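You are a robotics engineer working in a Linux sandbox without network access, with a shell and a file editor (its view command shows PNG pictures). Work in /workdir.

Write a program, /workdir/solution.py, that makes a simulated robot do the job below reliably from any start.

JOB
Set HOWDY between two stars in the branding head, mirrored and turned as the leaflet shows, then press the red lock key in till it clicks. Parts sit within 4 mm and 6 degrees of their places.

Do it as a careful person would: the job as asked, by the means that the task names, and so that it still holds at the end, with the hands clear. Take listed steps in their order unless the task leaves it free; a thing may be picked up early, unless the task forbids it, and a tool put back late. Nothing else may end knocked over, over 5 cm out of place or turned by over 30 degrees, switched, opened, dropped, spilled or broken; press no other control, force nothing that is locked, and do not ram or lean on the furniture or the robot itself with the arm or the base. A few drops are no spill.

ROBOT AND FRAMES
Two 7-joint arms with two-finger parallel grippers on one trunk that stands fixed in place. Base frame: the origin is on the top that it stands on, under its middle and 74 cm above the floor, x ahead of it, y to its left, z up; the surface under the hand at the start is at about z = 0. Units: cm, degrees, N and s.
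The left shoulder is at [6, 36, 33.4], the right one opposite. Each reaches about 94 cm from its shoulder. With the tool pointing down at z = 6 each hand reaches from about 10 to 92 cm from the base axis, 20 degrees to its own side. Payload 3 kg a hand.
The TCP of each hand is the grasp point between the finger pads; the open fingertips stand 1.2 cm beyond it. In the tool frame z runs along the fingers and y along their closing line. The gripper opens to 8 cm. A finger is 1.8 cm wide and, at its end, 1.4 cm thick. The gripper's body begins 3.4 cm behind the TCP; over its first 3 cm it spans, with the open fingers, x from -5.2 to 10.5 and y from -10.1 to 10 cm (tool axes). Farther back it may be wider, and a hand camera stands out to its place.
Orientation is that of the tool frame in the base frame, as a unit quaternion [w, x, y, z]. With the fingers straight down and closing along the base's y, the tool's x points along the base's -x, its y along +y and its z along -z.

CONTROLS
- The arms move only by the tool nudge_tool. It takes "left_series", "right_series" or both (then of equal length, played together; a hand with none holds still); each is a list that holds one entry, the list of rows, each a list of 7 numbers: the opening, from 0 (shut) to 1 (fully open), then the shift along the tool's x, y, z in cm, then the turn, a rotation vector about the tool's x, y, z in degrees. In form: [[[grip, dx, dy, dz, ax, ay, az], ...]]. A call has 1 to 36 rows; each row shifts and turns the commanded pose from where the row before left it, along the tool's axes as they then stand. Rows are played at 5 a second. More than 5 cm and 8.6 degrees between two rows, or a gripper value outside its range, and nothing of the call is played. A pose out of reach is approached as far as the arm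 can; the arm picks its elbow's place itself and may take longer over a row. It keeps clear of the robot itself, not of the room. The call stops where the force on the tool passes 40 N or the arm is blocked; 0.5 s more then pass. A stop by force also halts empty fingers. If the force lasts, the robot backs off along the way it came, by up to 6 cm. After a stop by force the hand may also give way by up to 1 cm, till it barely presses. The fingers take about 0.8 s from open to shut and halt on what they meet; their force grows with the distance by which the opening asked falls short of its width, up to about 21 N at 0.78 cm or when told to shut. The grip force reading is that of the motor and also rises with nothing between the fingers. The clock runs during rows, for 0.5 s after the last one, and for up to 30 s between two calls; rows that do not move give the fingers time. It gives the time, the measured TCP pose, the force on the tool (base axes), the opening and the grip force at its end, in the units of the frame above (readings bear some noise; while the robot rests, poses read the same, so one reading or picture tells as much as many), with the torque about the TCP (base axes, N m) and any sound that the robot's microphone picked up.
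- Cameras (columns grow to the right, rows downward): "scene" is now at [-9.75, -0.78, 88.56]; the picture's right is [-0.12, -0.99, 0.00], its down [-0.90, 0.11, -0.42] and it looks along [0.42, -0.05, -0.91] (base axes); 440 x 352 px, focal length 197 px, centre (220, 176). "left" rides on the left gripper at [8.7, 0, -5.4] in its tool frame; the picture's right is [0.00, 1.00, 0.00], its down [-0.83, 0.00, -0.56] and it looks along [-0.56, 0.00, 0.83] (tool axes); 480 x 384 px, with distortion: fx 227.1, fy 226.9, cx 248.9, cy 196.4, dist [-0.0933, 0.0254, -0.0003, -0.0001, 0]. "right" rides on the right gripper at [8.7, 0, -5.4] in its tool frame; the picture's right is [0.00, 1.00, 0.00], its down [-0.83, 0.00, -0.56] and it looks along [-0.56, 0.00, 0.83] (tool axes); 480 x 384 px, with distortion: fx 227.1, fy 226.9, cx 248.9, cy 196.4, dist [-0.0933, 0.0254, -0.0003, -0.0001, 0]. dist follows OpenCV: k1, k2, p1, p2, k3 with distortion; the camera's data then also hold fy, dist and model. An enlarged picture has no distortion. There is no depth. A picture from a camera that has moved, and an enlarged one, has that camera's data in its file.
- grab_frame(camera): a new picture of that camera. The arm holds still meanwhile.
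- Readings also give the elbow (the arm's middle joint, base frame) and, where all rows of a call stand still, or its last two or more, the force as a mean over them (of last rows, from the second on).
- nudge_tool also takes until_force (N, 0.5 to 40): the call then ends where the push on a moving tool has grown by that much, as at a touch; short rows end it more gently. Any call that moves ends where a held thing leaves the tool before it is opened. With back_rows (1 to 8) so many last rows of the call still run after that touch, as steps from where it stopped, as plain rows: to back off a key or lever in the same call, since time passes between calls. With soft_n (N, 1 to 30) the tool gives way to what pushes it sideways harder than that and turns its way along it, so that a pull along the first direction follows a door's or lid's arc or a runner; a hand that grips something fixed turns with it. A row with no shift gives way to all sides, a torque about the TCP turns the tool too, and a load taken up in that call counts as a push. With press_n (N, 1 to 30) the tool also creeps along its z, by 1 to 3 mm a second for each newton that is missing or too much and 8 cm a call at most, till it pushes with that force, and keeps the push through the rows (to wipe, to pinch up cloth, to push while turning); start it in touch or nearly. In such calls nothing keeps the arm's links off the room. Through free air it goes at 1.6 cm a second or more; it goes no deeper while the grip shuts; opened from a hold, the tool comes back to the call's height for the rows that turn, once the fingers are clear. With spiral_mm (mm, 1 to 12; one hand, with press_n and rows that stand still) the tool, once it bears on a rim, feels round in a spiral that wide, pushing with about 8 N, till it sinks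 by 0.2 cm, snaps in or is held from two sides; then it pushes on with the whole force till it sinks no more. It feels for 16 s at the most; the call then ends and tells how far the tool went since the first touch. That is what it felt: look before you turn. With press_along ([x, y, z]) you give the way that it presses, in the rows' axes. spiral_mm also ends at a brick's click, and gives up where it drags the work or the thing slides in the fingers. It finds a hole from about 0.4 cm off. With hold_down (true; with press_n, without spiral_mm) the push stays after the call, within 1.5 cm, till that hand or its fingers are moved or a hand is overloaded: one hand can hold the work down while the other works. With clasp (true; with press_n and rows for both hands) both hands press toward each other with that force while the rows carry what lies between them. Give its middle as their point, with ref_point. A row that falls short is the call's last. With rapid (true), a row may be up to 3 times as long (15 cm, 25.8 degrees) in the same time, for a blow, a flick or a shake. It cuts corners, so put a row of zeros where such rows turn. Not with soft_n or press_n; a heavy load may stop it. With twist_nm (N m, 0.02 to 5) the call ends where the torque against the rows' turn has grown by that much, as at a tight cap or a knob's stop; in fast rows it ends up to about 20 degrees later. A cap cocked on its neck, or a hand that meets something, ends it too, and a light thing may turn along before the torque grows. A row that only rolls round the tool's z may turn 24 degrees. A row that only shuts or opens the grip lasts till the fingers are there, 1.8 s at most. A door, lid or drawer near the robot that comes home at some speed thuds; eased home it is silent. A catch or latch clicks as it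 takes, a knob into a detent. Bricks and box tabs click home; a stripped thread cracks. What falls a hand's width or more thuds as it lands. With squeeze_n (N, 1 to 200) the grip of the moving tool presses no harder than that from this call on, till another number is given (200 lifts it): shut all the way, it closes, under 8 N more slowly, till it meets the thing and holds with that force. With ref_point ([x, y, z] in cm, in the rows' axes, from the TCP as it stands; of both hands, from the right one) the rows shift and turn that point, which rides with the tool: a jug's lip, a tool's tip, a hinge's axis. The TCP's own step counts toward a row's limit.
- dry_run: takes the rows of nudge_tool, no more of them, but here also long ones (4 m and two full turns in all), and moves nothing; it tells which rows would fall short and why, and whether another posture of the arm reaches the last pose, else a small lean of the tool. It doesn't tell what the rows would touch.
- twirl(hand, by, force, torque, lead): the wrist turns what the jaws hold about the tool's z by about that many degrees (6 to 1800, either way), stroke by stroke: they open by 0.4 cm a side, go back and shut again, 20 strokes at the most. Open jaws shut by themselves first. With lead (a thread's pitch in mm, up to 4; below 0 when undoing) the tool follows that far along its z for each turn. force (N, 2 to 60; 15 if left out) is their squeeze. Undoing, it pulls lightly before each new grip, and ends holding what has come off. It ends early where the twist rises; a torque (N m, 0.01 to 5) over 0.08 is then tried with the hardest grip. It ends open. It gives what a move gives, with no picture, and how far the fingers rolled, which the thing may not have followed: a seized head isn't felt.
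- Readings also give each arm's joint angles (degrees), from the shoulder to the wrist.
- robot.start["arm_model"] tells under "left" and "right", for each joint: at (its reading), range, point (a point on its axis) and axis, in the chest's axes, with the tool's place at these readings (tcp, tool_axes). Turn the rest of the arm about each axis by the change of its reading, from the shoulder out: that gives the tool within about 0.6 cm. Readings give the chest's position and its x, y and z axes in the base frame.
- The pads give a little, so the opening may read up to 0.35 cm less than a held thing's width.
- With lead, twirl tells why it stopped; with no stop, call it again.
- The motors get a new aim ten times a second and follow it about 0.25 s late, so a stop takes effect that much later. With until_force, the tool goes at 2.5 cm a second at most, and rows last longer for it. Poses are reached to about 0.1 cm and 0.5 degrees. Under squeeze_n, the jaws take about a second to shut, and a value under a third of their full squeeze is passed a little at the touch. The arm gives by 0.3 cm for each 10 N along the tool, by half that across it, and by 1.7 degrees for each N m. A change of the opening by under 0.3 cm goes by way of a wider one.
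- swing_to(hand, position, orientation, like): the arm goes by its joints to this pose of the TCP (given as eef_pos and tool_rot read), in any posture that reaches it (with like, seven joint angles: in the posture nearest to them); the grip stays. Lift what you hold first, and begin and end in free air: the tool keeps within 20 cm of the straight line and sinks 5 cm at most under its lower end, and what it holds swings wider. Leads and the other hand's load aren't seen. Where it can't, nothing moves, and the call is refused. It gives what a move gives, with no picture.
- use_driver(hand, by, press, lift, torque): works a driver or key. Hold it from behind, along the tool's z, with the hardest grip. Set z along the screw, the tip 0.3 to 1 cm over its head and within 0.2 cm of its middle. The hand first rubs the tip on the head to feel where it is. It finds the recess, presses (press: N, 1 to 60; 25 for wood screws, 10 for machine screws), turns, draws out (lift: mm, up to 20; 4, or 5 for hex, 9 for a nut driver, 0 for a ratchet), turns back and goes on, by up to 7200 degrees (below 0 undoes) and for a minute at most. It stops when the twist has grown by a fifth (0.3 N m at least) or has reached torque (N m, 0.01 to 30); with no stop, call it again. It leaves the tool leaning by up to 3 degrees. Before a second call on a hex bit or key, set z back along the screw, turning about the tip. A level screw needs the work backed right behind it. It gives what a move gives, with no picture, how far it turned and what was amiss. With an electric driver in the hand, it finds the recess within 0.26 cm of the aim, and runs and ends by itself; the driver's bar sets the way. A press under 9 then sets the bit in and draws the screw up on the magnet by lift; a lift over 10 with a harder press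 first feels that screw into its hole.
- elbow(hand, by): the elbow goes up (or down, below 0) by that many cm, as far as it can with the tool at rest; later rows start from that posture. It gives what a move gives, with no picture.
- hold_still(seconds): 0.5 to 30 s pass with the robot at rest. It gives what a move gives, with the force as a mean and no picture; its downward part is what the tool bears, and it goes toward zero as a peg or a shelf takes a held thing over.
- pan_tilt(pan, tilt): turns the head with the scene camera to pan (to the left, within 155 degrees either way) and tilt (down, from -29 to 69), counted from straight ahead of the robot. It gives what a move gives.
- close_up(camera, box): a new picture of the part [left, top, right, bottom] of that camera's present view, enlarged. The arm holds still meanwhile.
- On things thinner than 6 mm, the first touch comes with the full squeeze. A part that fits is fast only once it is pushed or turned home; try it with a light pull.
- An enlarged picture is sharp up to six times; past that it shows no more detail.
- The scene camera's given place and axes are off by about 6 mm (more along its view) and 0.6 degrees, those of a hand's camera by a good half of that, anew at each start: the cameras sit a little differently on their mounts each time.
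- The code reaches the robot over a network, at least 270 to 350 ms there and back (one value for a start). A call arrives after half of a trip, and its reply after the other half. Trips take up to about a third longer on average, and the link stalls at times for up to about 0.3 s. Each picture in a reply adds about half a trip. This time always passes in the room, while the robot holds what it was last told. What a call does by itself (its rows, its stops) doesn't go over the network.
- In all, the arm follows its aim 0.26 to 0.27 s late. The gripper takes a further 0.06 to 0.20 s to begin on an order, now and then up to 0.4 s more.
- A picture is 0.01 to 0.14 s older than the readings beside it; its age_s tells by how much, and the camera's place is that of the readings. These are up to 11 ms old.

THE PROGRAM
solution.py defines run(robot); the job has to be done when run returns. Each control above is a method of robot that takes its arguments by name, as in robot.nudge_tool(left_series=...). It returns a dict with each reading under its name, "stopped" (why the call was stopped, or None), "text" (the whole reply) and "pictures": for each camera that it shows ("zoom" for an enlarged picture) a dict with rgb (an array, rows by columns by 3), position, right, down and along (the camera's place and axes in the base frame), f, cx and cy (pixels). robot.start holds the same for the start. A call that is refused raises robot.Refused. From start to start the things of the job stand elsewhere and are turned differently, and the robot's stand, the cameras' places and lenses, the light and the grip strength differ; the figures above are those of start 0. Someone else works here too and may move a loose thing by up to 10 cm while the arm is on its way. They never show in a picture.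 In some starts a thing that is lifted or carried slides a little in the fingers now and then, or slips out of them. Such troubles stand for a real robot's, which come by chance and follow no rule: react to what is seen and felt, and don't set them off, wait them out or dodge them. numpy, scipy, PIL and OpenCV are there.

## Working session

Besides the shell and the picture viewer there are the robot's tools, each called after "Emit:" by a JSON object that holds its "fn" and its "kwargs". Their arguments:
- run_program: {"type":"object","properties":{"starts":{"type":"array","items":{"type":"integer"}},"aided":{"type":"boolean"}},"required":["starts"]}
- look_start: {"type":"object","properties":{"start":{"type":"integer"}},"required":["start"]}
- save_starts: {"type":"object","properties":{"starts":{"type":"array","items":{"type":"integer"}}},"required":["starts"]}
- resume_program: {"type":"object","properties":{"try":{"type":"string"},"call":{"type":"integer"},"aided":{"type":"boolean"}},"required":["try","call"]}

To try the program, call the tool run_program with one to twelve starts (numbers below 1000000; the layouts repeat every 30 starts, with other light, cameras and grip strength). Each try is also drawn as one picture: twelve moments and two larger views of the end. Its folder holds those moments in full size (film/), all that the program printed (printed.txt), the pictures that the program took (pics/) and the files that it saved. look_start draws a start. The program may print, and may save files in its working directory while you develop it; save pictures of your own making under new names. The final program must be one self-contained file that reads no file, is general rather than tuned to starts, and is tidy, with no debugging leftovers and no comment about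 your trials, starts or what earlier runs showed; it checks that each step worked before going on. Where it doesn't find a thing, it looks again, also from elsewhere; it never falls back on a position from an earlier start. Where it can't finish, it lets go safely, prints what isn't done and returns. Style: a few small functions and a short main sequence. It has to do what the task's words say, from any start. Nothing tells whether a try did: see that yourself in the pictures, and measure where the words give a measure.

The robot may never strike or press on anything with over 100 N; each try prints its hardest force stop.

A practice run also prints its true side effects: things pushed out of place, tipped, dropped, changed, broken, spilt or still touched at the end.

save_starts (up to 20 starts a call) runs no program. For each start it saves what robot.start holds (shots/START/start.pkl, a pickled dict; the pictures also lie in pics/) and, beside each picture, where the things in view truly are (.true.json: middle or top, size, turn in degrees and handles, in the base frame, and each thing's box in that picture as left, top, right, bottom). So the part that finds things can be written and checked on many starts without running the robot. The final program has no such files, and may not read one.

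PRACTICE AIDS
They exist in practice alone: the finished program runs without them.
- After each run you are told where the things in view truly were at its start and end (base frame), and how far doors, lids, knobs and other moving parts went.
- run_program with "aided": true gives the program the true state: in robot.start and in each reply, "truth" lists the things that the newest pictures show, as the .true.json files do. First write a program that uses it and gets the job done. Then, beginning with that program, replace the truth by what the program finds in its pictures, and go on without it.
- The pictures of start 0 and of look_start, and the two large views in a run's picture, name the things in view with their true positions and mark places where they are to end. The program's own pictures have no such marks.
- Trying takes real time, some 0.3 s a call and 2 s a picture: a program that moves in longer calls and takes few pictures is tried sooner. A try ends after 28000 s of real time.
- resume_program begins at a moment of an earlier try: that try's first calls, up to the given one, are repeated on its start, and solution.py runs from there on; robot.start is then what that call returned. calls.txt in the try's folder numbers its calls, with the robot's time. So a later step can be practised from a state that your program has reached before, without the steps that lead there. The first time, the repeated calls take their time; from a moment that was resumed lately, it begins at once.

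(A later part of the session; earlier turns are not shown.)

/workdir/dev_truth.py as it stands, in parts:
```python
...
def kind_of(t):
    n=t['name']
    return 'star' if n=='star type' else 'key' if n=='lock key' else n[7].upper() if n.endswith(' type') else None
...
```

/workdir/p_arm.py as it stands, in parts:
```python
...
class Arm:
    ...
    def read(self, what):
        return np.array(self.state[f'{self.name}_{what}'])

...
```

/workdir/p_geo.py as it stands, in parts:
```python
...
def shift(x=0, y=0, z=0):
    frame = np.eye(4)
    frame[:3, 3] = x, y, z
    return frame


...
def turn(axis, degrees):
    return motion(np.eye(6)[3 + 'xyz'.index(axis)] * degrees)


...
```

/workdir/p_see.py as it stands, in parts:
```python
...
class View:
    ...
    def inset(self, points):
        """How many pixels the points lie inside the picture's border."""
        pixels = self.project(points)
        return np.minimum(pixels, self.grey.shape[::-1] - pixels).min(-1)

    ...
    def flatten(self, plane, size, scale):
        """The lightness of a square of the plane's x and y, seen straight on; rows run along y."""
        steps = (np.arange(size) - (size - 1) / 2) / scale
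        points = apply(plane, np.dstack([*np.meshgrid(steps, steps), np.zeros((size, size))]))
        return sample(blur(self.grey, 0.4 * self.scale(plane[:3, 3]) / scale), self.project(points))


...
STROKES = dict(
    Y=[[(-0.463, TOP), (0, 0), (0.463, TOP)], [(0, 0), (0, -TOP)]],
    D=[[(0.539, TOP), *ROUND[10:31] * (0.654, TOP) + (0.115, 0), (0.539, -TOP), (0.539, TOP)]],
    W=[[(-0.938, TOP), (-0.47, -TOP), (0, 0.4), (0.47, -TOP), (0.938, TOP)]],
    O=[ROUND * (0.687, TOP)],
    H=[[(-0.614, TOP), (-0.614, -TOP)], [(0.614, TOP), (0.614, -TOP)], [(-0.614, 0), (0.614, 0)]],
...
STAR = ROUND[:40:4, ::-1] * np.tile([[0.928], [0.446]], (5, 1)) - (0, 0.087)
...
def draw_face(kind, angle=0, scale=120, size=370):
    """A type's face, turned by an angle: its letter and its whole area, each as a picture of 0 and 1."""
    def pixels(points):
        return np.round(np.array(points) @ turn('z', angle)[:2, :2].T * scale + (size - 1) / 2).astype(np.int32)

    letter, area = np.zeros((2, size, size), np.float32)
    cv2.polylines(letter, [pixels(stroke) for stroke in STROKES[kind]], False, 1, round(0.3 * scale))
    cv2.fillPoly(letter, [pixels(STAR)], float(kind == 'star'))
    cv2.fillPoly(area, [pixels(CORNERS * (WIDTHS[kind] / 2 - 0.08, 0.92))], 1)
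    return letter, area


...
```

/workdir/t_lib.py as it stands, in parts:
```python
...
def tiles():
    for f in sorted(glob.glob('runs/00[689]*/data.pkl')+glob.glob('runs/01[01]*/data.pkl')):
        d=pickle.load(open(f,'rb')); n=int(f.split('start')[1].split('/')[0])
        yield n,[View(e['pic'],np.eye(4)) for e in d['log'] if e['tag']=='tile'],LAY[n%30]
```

```bash
cd /workdir && cat p_plan.py t_lib.py dev_truth.py exp2.py mk_exp.sh
```

```text
# ---------------------------------------------------------------- planning

PAD = lattice(np.linspace(-0.8, 0.8, 7), 0, np.linspace(-0.4, 1.15, 7))
LEANS = (0, 12, -12, 25, -25, 38, -36, -40, 50, 54)
UPRIGHT = np.eye(4)
LYING = [turn('x', 90), turn('x', -90), turn('y', 90), turn('y', -90)]


@dataclass
class Way:
    """One carry: the arm, the tool's frame in the part's, the part's goal, the postures above both ends."""
    cost: float
    arm: Arm
    grip: np.ndarray
    goal: np.ndarray
    above_start: np.ndarray
    above_goal: np.ndarray


def fingers(opening):
    """Points on the edges of both fingers, in the tool's frame."""
    one = np.vstack([lattice((-0.9, 0, 0.9), (0, 0.7, 1.4), (FINGERTIP, 0)), lattice((-1, 1), 2.7, -2)])
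    one[:, 1] += opening / 2
    return np.vstack([one, one * (1, -1, 1)])


def grips(part, frame, skews):
    """Grips across opposite sides of the part lying at a frame, in the part's frame, and their costs."""
    found, rise = [], part.span(frame[2, :3]) / 2
    for axis, skew, flip in product(np.argsort(np.abs(frame[2, :3]))[:2], skews, (0, 180)):
        yaw = np.degrees(np.arctan2(-frame[0, axis], frame[1, axis]))
        level = inv(frame) @ shift(*frame[:3, 3]) @ turn('z', yaw + flip + skew)
        aside = max(0.4, part.span(level[:3, 0]) / 2 - 0.8)
        for lean, offset, depth in product(LEANS, (0,) if skew else (0, aside, -aside), (1.05, 1.5)):
            tip = shift(offset, 0, rise - depth + 0.9 * abs(np.sin(np.radians(lean))))
            grip = level @ tip @ tool_axes(0, lean) @ shift(z=-FINGERTIP)
            cover = np.mean(box_distance(apply(grip, PAD) * (1, 1, 1.07), UPRIGHT, part.size) < 0)
            if cover > 0.3:
                found.append((abs(lean) / 50 + abs(skew) / 10 + abs(offset) / 4 + 1 - cover, grip))
    return np.array([grip for _, grip in found]), np.array([cost for cost, _ in found])


def hand_room(bench, part, frames, held):
    """How far the opened hand, in these grips on the part at these frames, keeps from all that lies low."""
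    tools = frames @ held
    tips = apply(tools, np.array([fingers(part.span(grip[:3, 1]) + PLAY) for grip in held]))
    body = apply(tools, HAND)
    points = np.hstack([tips, body])
    under = frames[..., 2, 3] - part.span(frames[..., 2, :3]) / 2
    gaps = [tips[..., 2] - np.reshape(under, (-1, 1)), body[..., 2] - 0.2,
            np.maximum(bench.free_radius(body) - 1, body[..., 2] - 3.6)]
    gaps += [box_distance(points, *box) for box in bench.low_boxes(part)]
    return np.hstack(gaps).min(1)


def one_of_each(tools):
    """The index of the first of all tool frames that share their axes and about their place."""
    keys = np.hstack([np.round(tools[:, :3, :3] * 20).reshape(-1, 9), np.round(tools[:, :2, 3] / 4)])
    return np.sort(np.unique(keys, axis=0, return_index=True)[1])


def ways(bench, part, frame, held, costs, goals, goal_costs):
    """The carries that bring the part from a frame to one of the goals in one of the grips, easiest first."""
    costs = costs + strain(hand_room(bench, part, frame, held), 0.12, 0.4)
    to, by = np.nonzero(((goals[:, None] @ held)[..., 2, 2] < -0.55) & np.isfinite(costs))
    if not len(to):
        return []
    costs = goal_costs[to] + costs[by] + strain(hand_room(bench, part, goals[to], held[by]), 0.12, 0.4)
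    order = np.argsort(costs)[:np.isfinite(costs).sum()]
    order = order[one_of_each((goals[to] @ held[by])[order])] if len(order) else order
    found = []
    for arm in bench.arms if len(order) else []:
        used, use = np.unique(by[order], return_inverse=True)
        starts, start_costs = arm.postures(frame @ held[used], HOVER)
        sums = costs[order] + start_costs[use]
        best = np.argsort(sums)[:min(150, np.isfinite(sums).sum())]
        if len(best):
            pick = order[best]
            ends, end_costs = arm.postures(goals[to[pick]] @ held[by[pick]], HOVER, 5 if len(best) < 30 else 1)
            found += [Way(cost, arm, held[by[k]], goals[to[k]], start, end) for cost, k, start, end
                      in zip(sums[best] + end_costs, pick, starts[use[best]], ends) if np.isfinite(cost)]
    return sorted(found, key=lambda way: way.cost)


def resting_places(bench, part, attitudes):
    """Frames in which the part can be put down on a free piece of the table, and their costs."""
    frames, costs = [], []
    for (x, y, radius), attitude, yaw in product(bench.free_spots(), attitudes, range(0, 360, 45)):
        frames.append(shift(x, y, part.span(attitude[2, :3]) / 2) @ turn('z', yaw) @ attitude)
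        costs.append(strain(radius, 0, 12) * 3)
    return np.array(frames), np.array(costs)


def plan(bench, part, frame, carries, limit):
    """The first of so many carries that end in the part's slot and each cost less than the limit, or None."""
    if carries == 1:
        held, costs = grips(part, frame, [0])
        costs[(np.abs(held[:, 1, 1]) < 0.9) | (held[:, 2, 2] > -0.88)] = np.inf
        goals = bench.slots(part)
        goal_costs = np.zeros(len(goals))
    else:
        attitude = {2: [UPRIGHT], 3: LYING, 4: [turn('x', 180)]}[carries]
        same = abs(frame[2, 2] - attitude[0][2, 2]) < 0.5
        held, costs = grips(part, frame, (0, 22, -22) if same else [0])
        goals, goal_costs = resting_places(bench, part, attitude)
    tried = set()
    for way in ways(bench, part, frame, held, costs, goals, goal_costs):
        if way.cost < limit + 1.5 * (carries > 1) and len(tried) < 10 and way.goal.tobytes() not in tried:
            tried.add(way.goal.tobytes())
            if carries == 1 or plan(bench, part, way.goal, carries - 1, limit):
                return way
    return None


def next_carry(bench, part):
    """The next carry toward the slot, and whether it is the last. Easy carries go before few carries."""
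    fewest = 2 - round(part.frame[2, 2])
    for limit, carries in product((3.5, 5, np.inf), (fewest, fewest + 1)):
        if way := plan(bench, part, part.frame, carries, limit):
            return way, carries == 1
    raise Setback(f'the {part.kind} is out of reach')

exec(''.join(open(f).read() for f in('p_geo.py','p_arm.py','p_things.py','p_see.py','p_survey.py','p_plan.py','dev_truth.py')))
import pickle,glob,time,sys
LAY=pickle.load(open('layouts.pkl','rb'))
def tiles():
    for f in sorted(glob.glob('runs/00[689]*/data.pkl')+glob.glob('runs/01[01]*/data.pkl')):
        d=pickle.load(open(f,'rb')); n=int(f.split('start')[1].split('/')[0])
        yield n,[View(e['pic'],np.eye(4)) for e in d['log'] if e['tag']=='tile'],LAY[n%30]

# ---- dev only
np.set_printoptions(precision=2,suppress=True,linewidth=170)
def kind_of(t):
    n=t['name']
    return 'star' if n=='star type' else 'key' if n=='lock key' else n[7].upper() if n.endswith(' type') else None
def truth_bench(bench,T,rng=np.random.default_rng(0)):
    m=np.ones(MAP_SHAPE,'u1'); m[[0,-1]]=0; m[:,[0,-1]]=0; bench.loose=[]
    for t in T:
        F=shift(*t['centre'][:2])@turn('z',t['yaw']); k=kind_of(t)
        c=(apply(F,np.array([(1,1,0),(1,-1,0),(-1,-1,0),(-1,1,0)])*t['size']/2)[:,:2]-MAP_CORNER)*MAP_SCALE
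        if t['name']=='branding head': bench.head=F@shift(0,-7.6)
        cv2.fillPoly(m,[np.round(c[:,::-1]).astype('i4')],0)
        if 'leaflet' in t['name']: bench.walls.append((F@shift(0,-9.65)@turn('x',-27)@shift(0,5,15),(46,14,34)))
        if k:
            p=Part(k,shift(z=t['centre'][2])@F)
            if t['tilt']:
                h=t['foot_top_z'][1]-t['foot_top_z'][0]
                p.frame=p.frame@(turn('x',90*rng.choice([-1,1])) if abs(h-2)<0.04 else turn('y',90*rng.choice([-1,1])))
                p.frame[2,3]=p.span(p.frame[2,:3])/2
            bench.loose.append(p)
    for s in(-1,1): cv2.circle(m,(int((36*s+66)*4),12),40,0,-1)
    bench.clutter=cv2.distanceTransform(m,cv2.DIST_L2,5)/MAP_SCALE
    bench.walls.append((shift(50,bench.head[1,3]+78,13),(40,40,26)))
import pickle
def rep(a,s):
    extra=[l for l in a.state['text'].split('\n') if 'sound' in l or 'hear' in l or 'click' in l]
    print(s,a.read('eef_pos'),'F',a.read('wrist_force'),'w',a.read('gripper_width'),(a.state['stopped'] or '')[:50],extra)
def truths(r): return r['truth']['things'] if isinstance(r['truth'],dict) else r['truth']
def run(robot):
    t0=truths(robot.start)
    k=max(LAY,key=lambda k:sum(any(t['name']==u['name'] and norm(np.subtract(t['centre'],u['centre']))<0.25 for u in LAY[k]) for t in t0))
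    b=Bench(robot); print('layout',k)
    for a in b.arms: a.move(shift(z=max(0,37-a.tcp[2,3]))@a.tcp)
    for a in sorted(b.arms,key=lambda a:-a.side*a.tcp[1,3]): a.swing(a.home)
    truth_bench(b,LAY[k])
    for kind in ORDER:
      p=next(p for p in b.loose if p.kind==kind)
      if p.frame[2,2]<.5: b.seated.append(kind); continue
      try:
        last=False
        while not last:
            w,last=next_carry(b,p); a=w.arm
            a.set_grip(p.span(w.grip[:3,1])+PLAY); a.swing(w.above_start); tool=p.frame@w.grip
            q0=a.joints
            a.settle(shift(z=2)@tool,0.15); a.move(tool,0.4,until_force=5); a.settle(tool); q1=a.joints
            wd=a.set_grip(0); a.move(shift(z=HOVER)@tool)
            print(kind,a.name,'%.1f'%w.cost,'w',wd,np.round(w.above_start),'dq',np.abs(q0-w.above_start).max().round(),np.round(q1),a.state['time'])
            a.swing(w.above_goal); tool=w.goal@w.grip
            if last:
                along=b.head[:3,0]; tool=shift(*along*(0.2 if kind!='key' else 0.1))@tool
                a.settle(shift(z=1.8)@tool); a.move(shift(z=-0.2)@tool,0.2,until_force=4); dz=a.tcp[2,3]-tool[2,3]
                if kind!='key': a.move(shift(*along*-0.45)@a.tcp,0.05,until_force=2.5)
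                print('   dz %.2f'%dz,'x',(inv(b.head)@a.tcp@inv(w.grip))[0,3].round(2),np.round(a.joints))
                if kind=='key':
                    a.look(tool[:3,3],8)
                    for f in (3,5,8,12,16,20,30):
                        a.move(shift(z=-0.6)@a.tcp,0.1,until_force=f); rep(a,'press %d'%f); a.look(tool[:3,3],8)
                        if 'click' in a.state['text']: print(a.state.keys()); break
            else:
                a.settle(shift(z=1.5)@tool,0.15); a.move(shift(z=-0.3)@tool,0.2,until_force=3)
            a.set_grip(wd+0.9); a.move(shift(z=HOVER)@tool); p.frame=w.goal
      except Setback as e:
        print('SETBACK',kind,e,a.read('eef_pos'),np.round(a.joints),np.round(w.above_start),np.round(w.above_goal)); a.set_grip(4); a.move(shift(z=8)@a.tcp)
      b.loose.remove(p); b.seated.append(kind)
    a.look(b.head[:3,3],20)
    if k==0:
        a=b.arms[0]; a.set_grip(3)
        for lean in(-45,-52,58):
            T=shift(20,0,4)@tool_axes(-90 if lean>0 else 90,lean); q,c=a.postures(T[None],HOVER); a.swing(q[0]); a.settle(shift(z=2)@T); a.move(shift(z=-3)@T,0.15,until_force=3); rep(a,'lean %d'%lean); print(a.read('wrist_torque')); a.move(shift(z=HOVER)@T)
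cat p_geo.py p_arm.py p_see.py p_things.py p_plan.py dev_truth.py > solution.py
python3 -c "
import pickle
print('LAY=',pickle.load(open('layouts.pkl','rb')))" >> solution.py
cat $1 >> solution.py
```

```bash
cd /workdir && cat t_x.py t_survey.py cal0.py collect.py | head -220; ls runs; ls runs/008*/ | head
```

```text
from t_lib import *
R=pickle.load(open('/tmp/rows.pkl','rb')); print(len(R))
best={}
for r in R:
    if r['t']: best.setdefault((r['n'],tuple(r['t']['centre'])),[]).append(r)
for n in sorted({r['n'] for r in R}):
    for t in LAY[n%30]:
        if kind_of(t) and (n,tuple(t['centre'])) not in best: print('missed',n,t['name'],t['centre'],t['tilt'])
S=[]
for k,rs in best.items():
    t=rs[0]['t']; kind=kind_of(t)
    if kind!='key' and not t['tilt']:
        r=max(rs,key=lambda r:r['sc']); dy=(yaw_of(r['part'][1])-t['yaw']+180)%360-180
        if kind in 'HO': dy=(dy+90)%180-90
        S.append(r['sc'])
        if r['part'][0]!=kind or abs(dy)>12 or r['sc']<.75: print(k,kind,r['part'][0],'%.2f %.0f'%(r['sc'],dy),end=' | ')
print('\nupright',np.percentile(S,[0,1,5,50]))
print('false face',np.sort([r['sc'] for r in R if not r['t'] or r['t']['tilt'] or kind_of(r['t'])=='key'])[-12:])
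print('key red',np.sort([max(r['e'][1] for r in rs) for rs in best.values() if kind_of(rs[0]['t'])=='key'])[:8])
print('other red',np.sort([r['e'][1] for r in R if not r['t'] or kind_of(r['t'])!='key'])[-8:])
for rs in best.values():
    if rs[0]['t']['tilt'] and kind_of(rs[0]['t'])!='key': print(rs[0]['n'],max((r['e'] for r in rs),key=lambda e:e[2]-e[1]),end=' ')
print('\nfalse brass',[(r['n'],r['p'][:2].round(),r['e'].round(2)) for r in sorted([r for r in R if not r['t']],key=lambda r:r['e'][1]-r['e'][2])[:8]])
from t_lib import *
ims=[];rows=[];o=[]
for n,V,T in tiles():
    H,s=find_head(V)
    h=[t for t in T if t['name']=='branding head'][0]; l=[t for t in T if 'leaflet' in t['name']][0]
    Ht=shift(*h['centre'][:2])@turn('z',h['yaw'])@shift(0,-7.6); Lt=shift(*l['centre'][:2])@turn('z',l['yaw'])@shift(0,-9.65)
    g=gap(Ht,H); o.append((s,*g[0][:2],g[1][2]))
    P=[t for t in T if kind_of(t)]
    for vi,v in enumerate(V):
        for p,e in spots(v):
            if box_distance(p,Ht@shift(z=1.3),HEAD)<1 or box_distance(p,Ht@shift(0,10.4,1.35),(2.7,15.2,2.7))<1 or apply(inv(Lt),[p])[0,1]>-1.5 or abs(p[1]-Ht[1,3])>47 or min(norm(p[:2]-(5,36)),norm(p[:2]-(5,-36)))<11 or p[0]<8: continue
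            d=[norm(p[:2]-t['centre'][:2]) for t in P]; t=P[np.argmin(d)] if min(d)<2.2 else None
            part,sc=read_face(v,shift(*p[:2],2.6),0.9)
            rows.append(dict(n=n,v=vi,p=p,e=e,t=t,part=part,sc=sc,inset=v.inset(p)))
    if n>=60 and len(ims)<12:
        c=bare_table(V); m=mosaic(V,[v.picture['rgb'] for v in V],1).astype('u1'); m[c==0]//=3; m[c>10,2]=255; ims.append(m[::-1,::-1])
o=np.array(o); print(o.min(0),o.max(0))
pickle.dump([{**r,'part':(r['part'].kind,r['part'].frame)} for r in rows],open('/tmp/rows.pkl','wb'))
cv2.imwrite('pics/a.png',np.vstack([np.hstack(ims[i:i+3]) for i in range(0,12,3)])[...,::-1])
import pickle,glob,numpy as np,cv2
from lib1 import *
from scipy.optimize import least_squares
np.set_printoptions(precision=3,suppress=True,linewidth=150)
def flat(v,F,w,h,res):
    X,Y=np.meshgrid((np.arange(int(w*res))+.5)/res-w/2,h/2-(np.arange(int(h*res))+.5)/res)
    u=(v.project(apply(F,np.dstack([X,Y,X*0])))).astype('f4')-OFF
    return cv2.remap(v.rgb,u[...,0],u[...,1],cv2.INTER_LINEAR)
OFF=np.float32(0.5)
def M6(p): return pose(p[:3],Rotation.from_rotvec(p[3:6],degrees=True).as_matrix())
def calib(d,h,verbose=True):
    E=[e for e in d['log'] if e['hand']==h and e['tag'][0]=='lock']
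    head=E[0]['tag'][1]; R=turn('z',head['yaw']); c=np.array(head['centre'])+R@[6.6,-9.5,0]; c[2]=2.2
    p=np.r_[np.zeros(6),c]
    for it in range(3):
        F=pose(p[6:9],R); V=[View(e['pic'],M6(p)) for e in E]
        I=[cv2.cvtColor(flat(v,F,5,3,50),cv2.COLOR_RGB2GRAY).astype('f4') for v in V]
        if it==0:
            y,x=np.nonzero(I[0][20:-20,20:-20]>0.8*np.percentile(I[0],99.5)); 
            r=cv2.GaussianBlur(np.abs(cv2.Laplacian(cv2.GaussianBlur(I[0],(0,0),2),cv2.CV_32F)),(0,0),sigmaX=35,sigmaY=10); y,x=np.unravel_index(r.argmax(),r.shape)
            p[6:9]=apply(F,[x/50-2.5,1.5-y/50,0]); continue
        T=I[0][75-20:75+20,125-60:125+60]; obs=[];use=[]
        for k,(v,im) in enumerate(zip(V,I)):
            m=cv2.matchTemplate(im,T,cv2.TM_CCOEFF_NORMED); y,x=np.unravel_index(m.argmax(),m.shape)
            if m.max()<0.7: continue
            W=np.array([[1,0,x],[0,1,y]],'f4'); _,W=cv2.findTransformECC(T,im,W,cv2.MOTION_TRANSLATION,(3,50,1e-5),None,3)
            obs.append(v.project(apply(F,[(W[0,2]-65)/50,-(W[1,2]-55)/50,0]))); use.append(E[k])
        def res(p):
            o=[]
            for e,u in zip(use,obs):
                v=View(e['pic'],M6(p)); o.append((v.project(p[6:9])-u)*np.linalg.norm(v.frame[:3,3]-p[6:9])/v.focal[0])
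            return np.r_[np.ravel(o),p[:3]*0.01/0.3,p[3:6]*0.01/0.35]
        s=least_squares(res,p); p=s.x
    if verbose: print(h,len(use),'mount',p[:6],'pt',R.T@(p[6:9]-np.r_[head['centre'][:2],0]),'rms %.4f'%np.sqrt((s.fun[:-6]**2).mean()),'sd',0.01*np.sqrt(np.diag(np.linalg.inv(s.jac.T@s.jac)))[:6])
    return p
if __name__=='__main__':
    C={}
    for f in sorted(glob.glob('runs/00[89]*/data.pkl')):
        d=pickle.load(open(f,'rb')); print(f)
        for h in('left','right'):
            try: C[f,h]=M6(calib(d,h))
            except Exception as e: print('fail',e)
    pickle.dump(C,open('cal0.pkl','wb'))
import cv2
import numpy as np
from scipy.spatial.transform import Rotation

UP = np.array([0.0, 0.0, 1.0])

def turn(axis, degrees):
    return Rotation.from_euler(axis, degrees, degrees=True).as_matrix()

def pose(place=(0, 0, 0), axes=np.eye(3)):
    frame = np.eye(4)
    frame[:3, :3], frame[:3, 3] = axes, place
    return frame

def apply(frame, points):
    return np.asarray(points, float) @ frame[:3, :3].T + frame[:3, 3]

def tool_axes(yaw, lean=0):
    return turn('z', yaw) @ turn('y', lean + 180)

def gap(a, b):
    step = np.linalg.inv(a) @ b
    return step[:3, 3], Rotation.from_matrix(step[:3, :3]).as_rotvec(degrees=True)

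class View:
    def __init__(self, picture, mount=np.eye(4)):
        self.rgb = picture['rgb']
        axes = np.column_stack([picture[k] for k in ('right', 'down', 'along')])
        self.given = pose(picture['position'], Rotation.from_matrix(axes).as_matrix())
        self.frame = self.given @ mount
        self.focal = np.array([picture['f'], picture.get('fy', picture['f'])])
        self.centre = np.array([picture['cx'], picture['cy']])
        self.dist = picture.get('dist', np.zeros(5))

    def project(self, points):
        local = (np.asarray(points, float) - self.frame[:3, 3]) @ self.frame[:3, :3]
        flat = local[..., :2] / np.maximum(local[..., 2:], 0.1)
        r2 = (flat ** 2).sum(-1, keepdims=True)
        return self.centre + self.focal * flat * (1 + self.dist[0] * r2 + self.dist[1] * r2 ** 2)

class Arm:
    def __init__(self, robot, name):
        self.robot, self.name, self.state = robot, name, robot.start
        self.side = 1 if name == 'left' else -1
        model = robot.start['arm_model'][name]
        chest = pose(robot.start['chest position'], np.transpose(robot.start['chest axes']))
        self.at, self.limits = np.array(model['at']), np.array(model['range'])
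        self.points = apply(chest, model['point'])
        self.axes = np.array(model['axis']) @ chest[:3, :3].T
        self.axes /= np.linalg.norm(self.axes, axis=1, keepdims=True)
        self.tip = chest @ pose(model['tcp'], Rotation.from_matrix(np.transpose(model['tool_axes'])).as_matrix())
        self.lens = View(robot.start['pictures'][name])
        self.camera = np.linalg.inv(self.tcp) @ self.lens.given
        self.mount = np.eye(4)
        self.opening = 8.0

    def read(self, what):
        return self.state[f'{self.name}_{what}']

    @property
    def tcp(self):
        return pose(self.read('eef_pos'), Rotation.from_quat(np.roll(self.read('tool_rot'), -1)).as_matrix())

    def forward(self, joints):
        frame, screws = np.tile(np.eye(4), (len(joints), 1, 1)), []
        for point, axis, angle in zip(self.points, self.axes, (joints - self.at).T):
            screws.append((frame[:, :3, :3] @ point + frame[:, :3, 3], frame[:, :3, :3] @ axis))
            step = np.tile(np.eye(4), (len(joints), 1, 1))
            step[:, :3, :3] = Rotation.from_rotvec(np.outer(angle, axis), degrees=True).as_matrix()
            step[:, :3, 3] = point - step[:, :3, :3] @ point
            frame = frame @ step
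        return frame @ self.tip, screws

    def postures(self, goals):
        goals = np.reshape(goals, (-1, 4, 4))
        out = goals[:, :2, 3] - 15 * goals[:, :2, 2] - self.points[0, :2]
        bearing = np.degrees(np.arctan2(out[:, 1], out[:, 0]))
        yaw = np.degrees(np.arctan2(-goals[:, 0, 1], goals[:, 1, 1]))
        joints = np.tile([0.0, 20, 0, 115, 0, 50, 0], (len(goals), 1))
        joints[:, 0], joints[:, 6] = -self.side * bearing, self.side * (yaw - bearing)
        for _ in range(30):
            frames, screws = self.forward(joints)
            twist = Rotation.from_matrix(goals[:, :3, :3] @ frames[:, :3, :3].transpose(0, 2, 1)).as_rotvec()
            error = np.hstack([goals[:, :3, 3] - frames[:, :3, 3], 30 * twist])
            jacobian = np.stack([np.hstack([np.cross(a, frames[:, :3, 3] - p), 30 * a]) for p, a in screws], 2)
            jacobian[:, :, 2] = 0
            normal = jacobian.transpose(0, 2, 1)
            step = np.degrees(np.linalg.solve(normal @ jacobian + 2 * np.eye(7), normal @ error[..., None])[..., 0])
            joints += step / np.maximum(1, np.abs(step).max(1, keepdims=True) / 20)
            if np.abs(step).max() < 0.02:
                break
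        middle = self.limits[6].mean()
        joints[:, 6] = (joints[:, 6] - middle + 180) % 360 + middle - 180
        room = np.minimum(joints - self.limits[:, 0], self.limits[:, 1] - joints).min(1)
        room = np.minimum(room, 110 - np.abs(joints[:, 4]))
        return joints, np.where(np.linalg.norm(error, axis=1) < 0.3, room, -99)

    def route(self, start, goal):
        ends, _ = self.postures([start, goal])
        ends[0, 6] += 360 * np.round((self.read('joint angles')[6] - ends[0, 6]) / 360)
        count = max(np.abs(ends[1] - ends[0]).max() / 7, np.linalg.norm(goal[:3, 3] - start[:3, 3]) / 3.8, np.linalg.norm(gap(start, goal)[1]) / 7)
        share = np.linspace(0, 1, int(count) + 2)
        path, _ = self.forward(ends[0] + np.outer(share, ends[1] - ends[0]))
        path[:, 2, 3] = start[2, 3] + share * (goal[2, 3] - start[2, 3])
        return [*path[1:-1], goal]

    def rows(self, start, path, cm=4.5, degrees=8.0):
        rows = []
        for goal in path:
            shift, twist = gap(start, goal)
            count = int(max(1, np.ceil(np.linalg.norm(shift) / cm), np.ceil(np.linalg.norm(twist) / degrees)))
            back = Rotation.from_rotvec(-twist / count, degrees=True).as_matrix()
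            for _ in range(count):
                rows.append([self.opening / 8, *(shift / count).tolist(), *(twist / count).tolist()])
                shift = back @ shift
            start = goal
        return rows

    def play(self, rows, **options):
        for first in range(0, len(rows), 36):
            self.state = self.robot.nudge_tool(**{f'{self.name}_series': [rows[first:first + 36]]}, **options)
            if self.state['stopped']:
                return False
        return True

    def move(self, *path, cm=4.5, **options):
        return self.play(self.rows(self.tcp, [*path, path[-1]], cm), **options)

    def travel(self, goal):
        self.move(*self.route(self.tcp, goal))
        if np.linalg.norm(gap(self.tcp,goal)[0])>0.6: print(self.name, np.round(goal[:3, 3], 1), self.read('eef_pos'), self.read('joint angles'), np.round(self.postures(goal)[0][0]), self.state['time'], self.state['stopped'])

    def viewpoint(self, target, yaw, lean, distance):
        axes = tool_axes(yaw, lean)
        return pose(target - axes @ apply(self.camera, [0, 0, distance]), axes)
002_start1
004_start0
005_start0
006_start1
006_start8
007_start0
008_start14
009_start32
009_start33
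009_start34
009_start35
009_start37
009_start45
009_start47
009_start52
009_start54
009_start56
010_start60
010_start61
010_start66
010_start68
010_start69
010_start70
010_start71
010_start72
010_start73
010_start76
011_start78
011_start79
011_start80
011_start81
011_start83
011_start85
011_start87
011_start88
011_start89
012_start0
013_start0
014_start0
015_start0
calls.txt
data.pkl
film
film.png
pics
printed.txt
solution.py
```

View /workdir/start0/pics/000_scene.png

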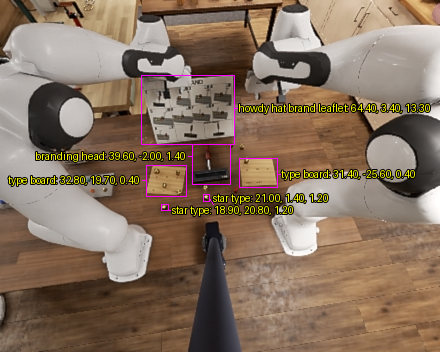

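```bash
cd /workdir && python3 - <<'E'
s=open('p_see.py').read()
s=s.replace("""    cv2.polylines(letter, [pixels(stroke) for stroke in STROKES[kind]], False, 1, round(0.3 * scale))
    cv2.fillPoly(letter, [pixels(STAR)], float(kind == 'star'))
""","""    cv2.fillPoly(letter, [pixels(STAR)], float(kind == 'star'))
    cv2.polylines(letter, [pixels(stroke) for stroke in STROKES[kind]], False, 1, round(0.3 * scale))
""")
open('p_see.py','w').write(s)
E
time python3 t_survey.py; python3 t_x.py | cut -c1-1500
```

```text
[   0.12   -0.32   -0.25 -177.  ] [  0.18   1.03  25.68 173.  ]
2321
(1, (21.9, 6.0, 1.2)) star star 0.77 144 | (8, (19.2, 25.1, 1.2)) star star 0.89 -141 | (8, (34.7, 33.4, 2.0)) D L 0.75 86 | (8, (39.7, 34.8, 2.0)) A L 0.73 -23 | (14, (13.5, 5.9, 1.2)) H Y 0.74 -29 | (14, (19.0, -1.8, 1.2)) Y L 0.78 -56 | (14, (18.8, -20.3, 1.2)) star L 0.73 0 | (32, (25.4, 19.0, 1.2)) star star 0.93 144 | (32, (17.4, -3.4, 1.2)) star L 0.72 126 | (32, (15.8, -24.7, 1.2)) W L 0.67 -36 | (33, (12.0, 48.2, 1.2)) star star 0.80 -142 | (33, (21.8, 42.3, 1.2)) D L 0.74 -102 | (33, (20.1, 19.6, 1.2)) W L 0.74 165 | (33, (24.2, 11.5, 1.2)) O D 0.75 0 | (33, (25.2, 20.2, 1.2)) H L 0.76 2 | (34, (25.0, 3.8, 2.0)) E L 0.69 70 | (34, (23.7, -33.2, 1.2)) star star 0.93 144 | (35, (37.6, 25.7, 2.0)) A L 0.75 -30 | (35, (25.6, -36.5, 1.2)) star star 0.91 69 | (37, (37.6, 15.7, 2.0)) A L 0.78 -80 | (37, (19.1, -6.3, 1.2)) H L 0.76 2 | (37, (23.8, 0.4, 1.2)) D L 0.74 -139 | (37, (18.3, -18.4, 1.2)) star L 0.77 -80 | (37, (23.0, -26.8, 1.2)) Y L 0.76 -51 | (45, (19.6, 38.7, 1.2)) star L 0.73 -3 | (45, (19.5, 18.5, 1.2)) star L 0.76 108 | (45, (30.9, -4.1, 1.2)) W L 0.78 165 | (47, (33.5, 39.3, 2.0)) A L 0.81 74 | (47, (34.6, 29.0, 2.0)) E L 0.72 -176 | (47, (23.2, 18.6, 1.2)) H L 0.74 -27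 | (47, (28.3, 25.7, 2.0)) D L 0.76 93 | (47, (36.8, -15.5, 2.0)) star star 0.85 71 | (47, (22.0, -23.0, 2.0)) O L 0.69 -27 | (52, (13.4, 24.7, 1.2)) H L 0.74 -10 | (52, (19.4, 21.3, 1.2)) D L 0.72 -84 | (52, (24.8, -3.4, 1.2)) star star 0.94 143 | (52, (12.3, -20.2, 1.2)) Y L 0.75 -51 | (54
upright [0.63 0.69 0.72 0.91]
false face [0.79 0.79 0.8  0.8  0.8  0.8  0.8  0.81 0.81 0.81 0.82 0.82]
key red [0.64 0.66 0.69 0.71 0.77 0.77 0.77 0.79]
other red [0.41 0.41 0.41 0.42 0.42 0.43 0.44 0.44]
1 [-0.58  0.05  0.27] 8 [0.42 0.   0.54] 8 [-0.77  0.13  0.29] 14 [-1.08  0.2   0.39] 34 [-0.32  0.1   0.58] 34 [-0.33  0.02  0.37] 45 [-0.05  0.01  0.55] 47 [ 0.41 -0.02  0.56] 47 [-0.59  0.02  0.22] 52 [ 0.56 -0.01  0.58] 54 [0.27 0.   0.59] 56 [-0.19  0.01  0.57] 61 [ 0.25 -0.04  0.53] 68 [ 0.48 -0.01  0.55] 68 [ 0.54 -0.07  0.47] 69 [ 0.42 -0.09  0.48] 70 [-0.61  0.12  0.25] 83 [0.07 0.   0.58] 83 [-0.19  0.04  0.51] 85 [ 0.08 -0.    0.56] 88 [-0.66  0.08  0.34] 88 [-0.1   0.18  0.77] 
false brass [(45, array([31., 58.]), array([-0.78,  0.31,  0.82], dtype=float32)), (37, array([ 20., -17.]), array([-1.18,  0.41,  0.62], dtype=float32)), (60, array([20., 19.]), array([-0.68,  0.16,  0.35], dtype=float32)), (66, array([ 39., -14.]), array([ 0.53, -0.14,  0.03], dtype=float32)), (72, array([40., 38.]), array([ 0.53, -0.14,  0.03], dtype=float32)), (33, array([22., 17.]), array([-0.62,  0.13,  0.29], dtype=float32)), (34, array([32., 14.]), array([ 0.47, -0.15,  0.02], dtype=float32)), (88, array([ 30., -13.]), array([ 0.29, -0.11,  0.05], dtype=float32))]
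real	2m41.036s
user	3m42.068s
sys	0m3.146s
```

```bash
cd /workdir && sed -n 150,220p collect.py; python3 - <<'E'
import pickle,glob
d=pickle.load(open(glob.glob('/workdir/runs/008*/data.pkl')[0],'rb'))
print(d.keys()); 
for e in d['log'][:60]: print(e['hand'], e['tag'] if e['tag']=='tile' else (e['tag'][0],e['tag'][1]['name'],e['tag'][2:]), e['pic']['rgb'].shape, round(e['pic']['f']))
print(d['things'][0])
E
```

```text
    LOG.append(dict(tag=tag,hand=a.name,pic=r['pictures']['zoom'],tcp=a.tcp))
    for t in (r['truth']['things'] if isinstance(r['truth'],dict) else r['truth']):
        TR[(t['name'],tuple(np.round(np.array(t['centre'][:2])/1.5)))]=t
def park(a): a.travel(pose([33,63*a.side,38],tool_axes(20*a.side,10)))
def best(a,P,yaws,lean,d):
    G=[a.viewpoint(P,y,lean,d) for y in yaws]; q,room=a.postures(G)
    sc=np.minimum(room,25)-0.02*np.abs(q[:,6]-a.read('joint angles')[6])-np.array([100*(g[0,3]+max(0,-15*g[0,2])>52) for g in G])
    i=np.argmax(sc); return G[i],sc[i]
def run(robot):
    arms=[Arm(robot,h) for h in('left','right')]
    for a in sorted(arms,key=lambda a:a.side*a.tcp[1,3],reverse=True):
        t=a.tcp; t[2,3]=max(t[2,3],34); a.move(t); park(a)
    for a in arms:
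        for y in (48,24,0):
            a.travel(pose([38,y*a.side,40],tool_axes(0,28))@pose(-a.camera[:3,3]))
            for x in (23,45): a.look(np.array([x,y*a.side,1]),33); keep(a,'tile')
        park(a)
    things=list(TR.values())
    head=[t for t in things if t['name']=='branding head'][0]
    an=head['yaw']; c=np.array(head['centre'])+turn('z',an)@[0,-7.6,0]; c[2]=2.4; lock=c+turn('z',an)@[6.8,-1.9,0]
    todo=[t for t in things if t['name'].endswith('type') or t['name']=='lock key']
    for a,o in (arms,arms[::-1]):
        s=a.side
        for yaw,tilt,off in [(0,34,(0,0)),(0,0,(0,0)),(-90,34,(0,0)),(-90,0,(0,0)),(-160,20,(0,0)),(-45,20,(-7,0)),(-45,20,(0,9*s))]:
            a.travel(a.viewpoint(lock+np.r_[off,0],yaw*s,tilt,24))
            a.look(lock,6); keep(a,('lock',head))
            if tilt==34: a.look(c,22); keep(a,('head',head))
        for t in list(todo):
            P=np.array(t['centre']); r=[np.hypot(*(P-b.points[0])[:2]) for b in (a,o)]
            if abs(r[0]-50)>abs(r[1]-50): continue
            todo.remove(t)
            if t['name'][7:9] in('a ','e ','l ') and np.random.rand()<.6:continue
            g,sc=best(a,P,np.arange(0,360,30),34,26)
            if sc<3: print('NO top',t); continue
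            a.travel(g); a.look(P,7); keep(a,('top',t))
            for k in range(4 if t['tilt'] else 1):
                g,sc=best(a,P,np.arange(-30,31,15)+90*k if t['tilt'] else np.arange(0,360,30),-5,22)
                if sc<3 or (min(r[1],r[0])<20): print('NO obl',t['centre']); continue
                a.travel(g); a.look(P,6); keep(a,('obl',t))
        park(a)
    pickle.dump(dict(log=LOG,things=things,start={k:v for k,v in robot.start.items() if k!='truth'}),open('data.pkl','wb'))
dict_keys(['log', 'things', 'start'])
left tile (384, 480, 3) 492
left tile (384, 480, 3) 556
left tile (384, 480, 3) 500
left tile (384, 480, 3) 557
left tile (384, 480, 3) 496
left tile (384, 480, 3) 559
right tile (384, 480, 3) 496
right tile (384, 480, 3) 556
right tile (384, 480, 3) 496
right tile (384, 480, 3) 559
right tile (384, 480, 3) 496
right tile (384, 480, 3) 559
left ('lock', 'branding head', ()) (384, 480, 3) 1355
left ('head', 'branding head', ()) (384, 480, 3) 491
left ('lock', 'branding head', ()) (384, 480, 3) 1355
left ('lock', 'branding head', ()) (384, 480, 3) 1355
left ('head', 'branding head', ()) (384, 480, 3) 494
left ('lock', 'branding head', ()) (384, 480, 3) 1355
left ('lock', 'branding head', ()) (384, 480, 3) 1355
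left ('lock', 'branding head', ()) (384, 480, 3) 1325
left ('lock', 'branding head', ()) (384, 480, 3) 1308
left ('top', 'star type', ()) (384, 480, 3) 1355
left ('obl', 'star type', ()) (384, 480, 3) 1355
left ('top', 'lock key', ()) (384, 480, 3) 1355
left ('obl', 'lock key', ()) (384, 480, 3) 1355
left ('obl', 'lock key', ()) (384, 480, 3) 1355
left ('obl', 'lock key', ()) (384, 480, 3) 1355
left ('obl', 'lock key', ()) (384, 480, 3) 1355
left ('top', 'letter a type', ()) (384, 480, 3) 1355
left ('obl', 'letter a type', ()) (384, 480, 3) 1355
left ('top', 'letter y type', ()) (384, 480, 3) 1355
left ('obl', 'letter y type', ()) (384, 480, 3) 1355
left ('top', 'star type', ()) (384, 480, 3) 1353
right ('lock', 'branding head', ()) (384, 480, 3) 1355
right ('head', 'branding head', ()) (384, 480, 3) 494
right ('lock', 'branding head', ()) (384, 480, 3) 1355
right ('lock', 'branding head', ()) (384, 480, 3) 1355
right ('head', 'branding head', ()) (384, 480, 3) 496
right ('lock', 'branding head', ()) (384, 480, 3) 1355
right ('lock', 'branding head', ()) (384, 480, 3) 1355
right ('lock', 'branding head', ()) (384, 480, 3) 1323
right ('lock', 'branding head', ()) (384, 480, 3) 1308
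right ('top', 'letter w type', ()) (384, 480, 3) 1355
right ('obl', 'letter w type', ()) (384, 480, 3) 1355
right ('top', 'letter o type', ()) (384, 480, 3) 1355
right ('obl', 'letter o type', ()) (384, 480, 3) 1355
right ('top', 'letter d type', ()) (384, 480, 3) 1355
right ('top', 'letter h type', ()) (384, 480, 3) 1175
right ('obl', 'letter h type', ()) (384, 480, 3) 1355
{'name': 'branding head', 'centre': [40.1, 0.5, 1.4], 'size': [18.0, 20.8, 2.7], 'yaw': -90.0, 'tilt': 0, 'foot_top_z': [0.0, 2.7]}
```

```bash
cd /workdir && cat > /tmp/a.py <<'E'
import sys; sys.path.insert(0,'/workdir')
from t_lib import *
rows=[]
for n,V,T in tiles():
    if n not in (47,52,37,60): continue
    a=[];b=[]
    for t in [t for t in T if kind_of(t) and kind_of(t)!='key' and not t['tilt']][:9]:
        P=shift(*t['centre'][:2],t['centre'][2]+1.1)@turn('z',t['yaw'])
        v=max(V,key=lambda v:v.inset(P[:3,3]))
        f=v.flatten(P,111,36); a.append(np.clip(f*1.2,0,255)); l,ar=draw_face(kind_of(t),0,36,111); b.append(l*200+ar*55)
    while len(a)<9: a.append(a[0]*0); b.append(a[0]*0)
    rows+= [np.hstack(a),np.hstack(b)]
cv2.imwrite('pics/a.png',np.vstack(rows))
E
python3 /tmp/a.py
```

```text
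[ WARN:0@5.026] global loadsave.cpp:1063 imwrite_ Unsupported depth image for selected encoder is fallbacked to CV_8U.
```

View /workdir/pics/a.png

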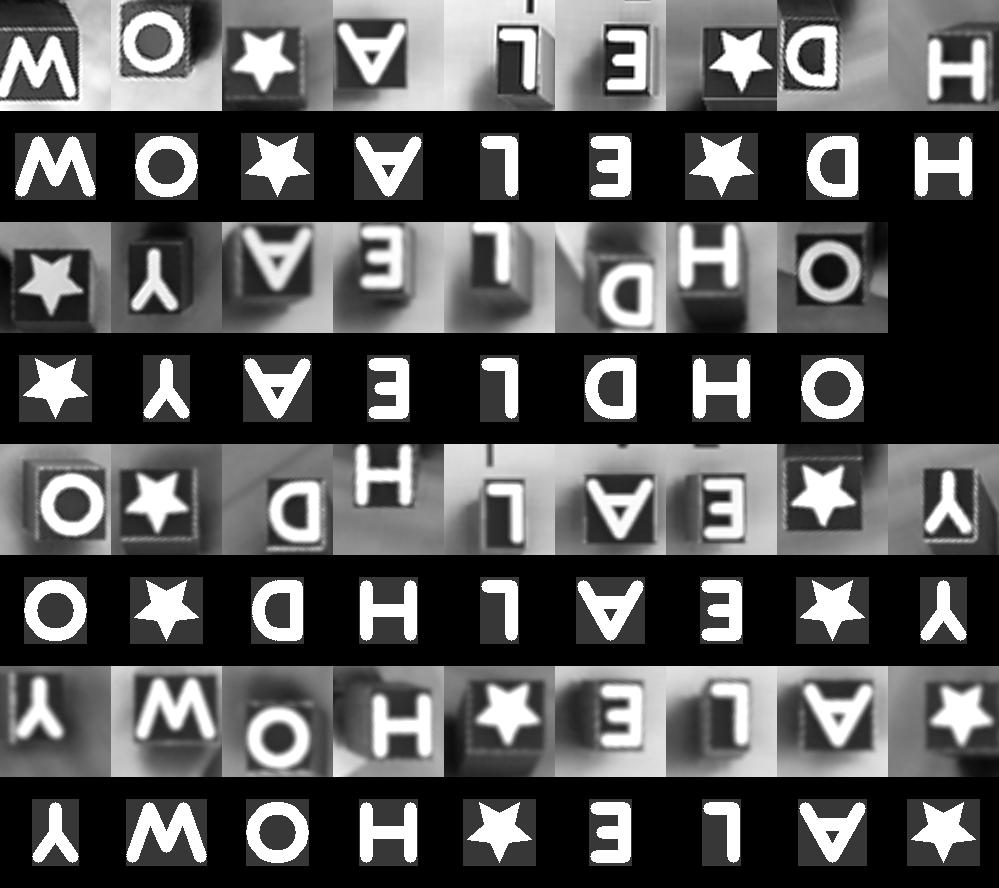

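```bash
cd /workdir && cat > /tmp/a.py <<'E'
import sys; sys.path.insert(0,'/workdir')
from t_lib import *
ims=[]
for f in sorted(glob.glob('runs/00[89]*/data.pkl'))[:9]:
    d=pickle.load(open(f,'rb'))
    E=[e for e in d['log'] if e['tag'][0]=='head']
    ims.append(E[len(ims)%len(E)]['pic']['rgb'])
cv2.imwrite('pics/a.png',np.vstack([np.hstack(ims[i:i+3]) for i in range(0,9,3)])[...,::-1])
E
python3 /tmp/a.py; ls runs/014_start0/pics | head -30
```

```text
000_left.json
000_left.png
000_right.json
000_right.png
000_scene.json
000_scene.png
191_zoom.json
191_zoom.png
193_zoom.json
193_zoom.png
195_zoom.json
195_zoom.png
197_zoom.json
197_zoom.png
199_zoom.json
199_zoom.png
201_zoom.json
201_zoom.png
203_zoom.json
203_zoom.png
205_zoom.json
205_zoom.png
209_zoom.json
209_zoom.png
```

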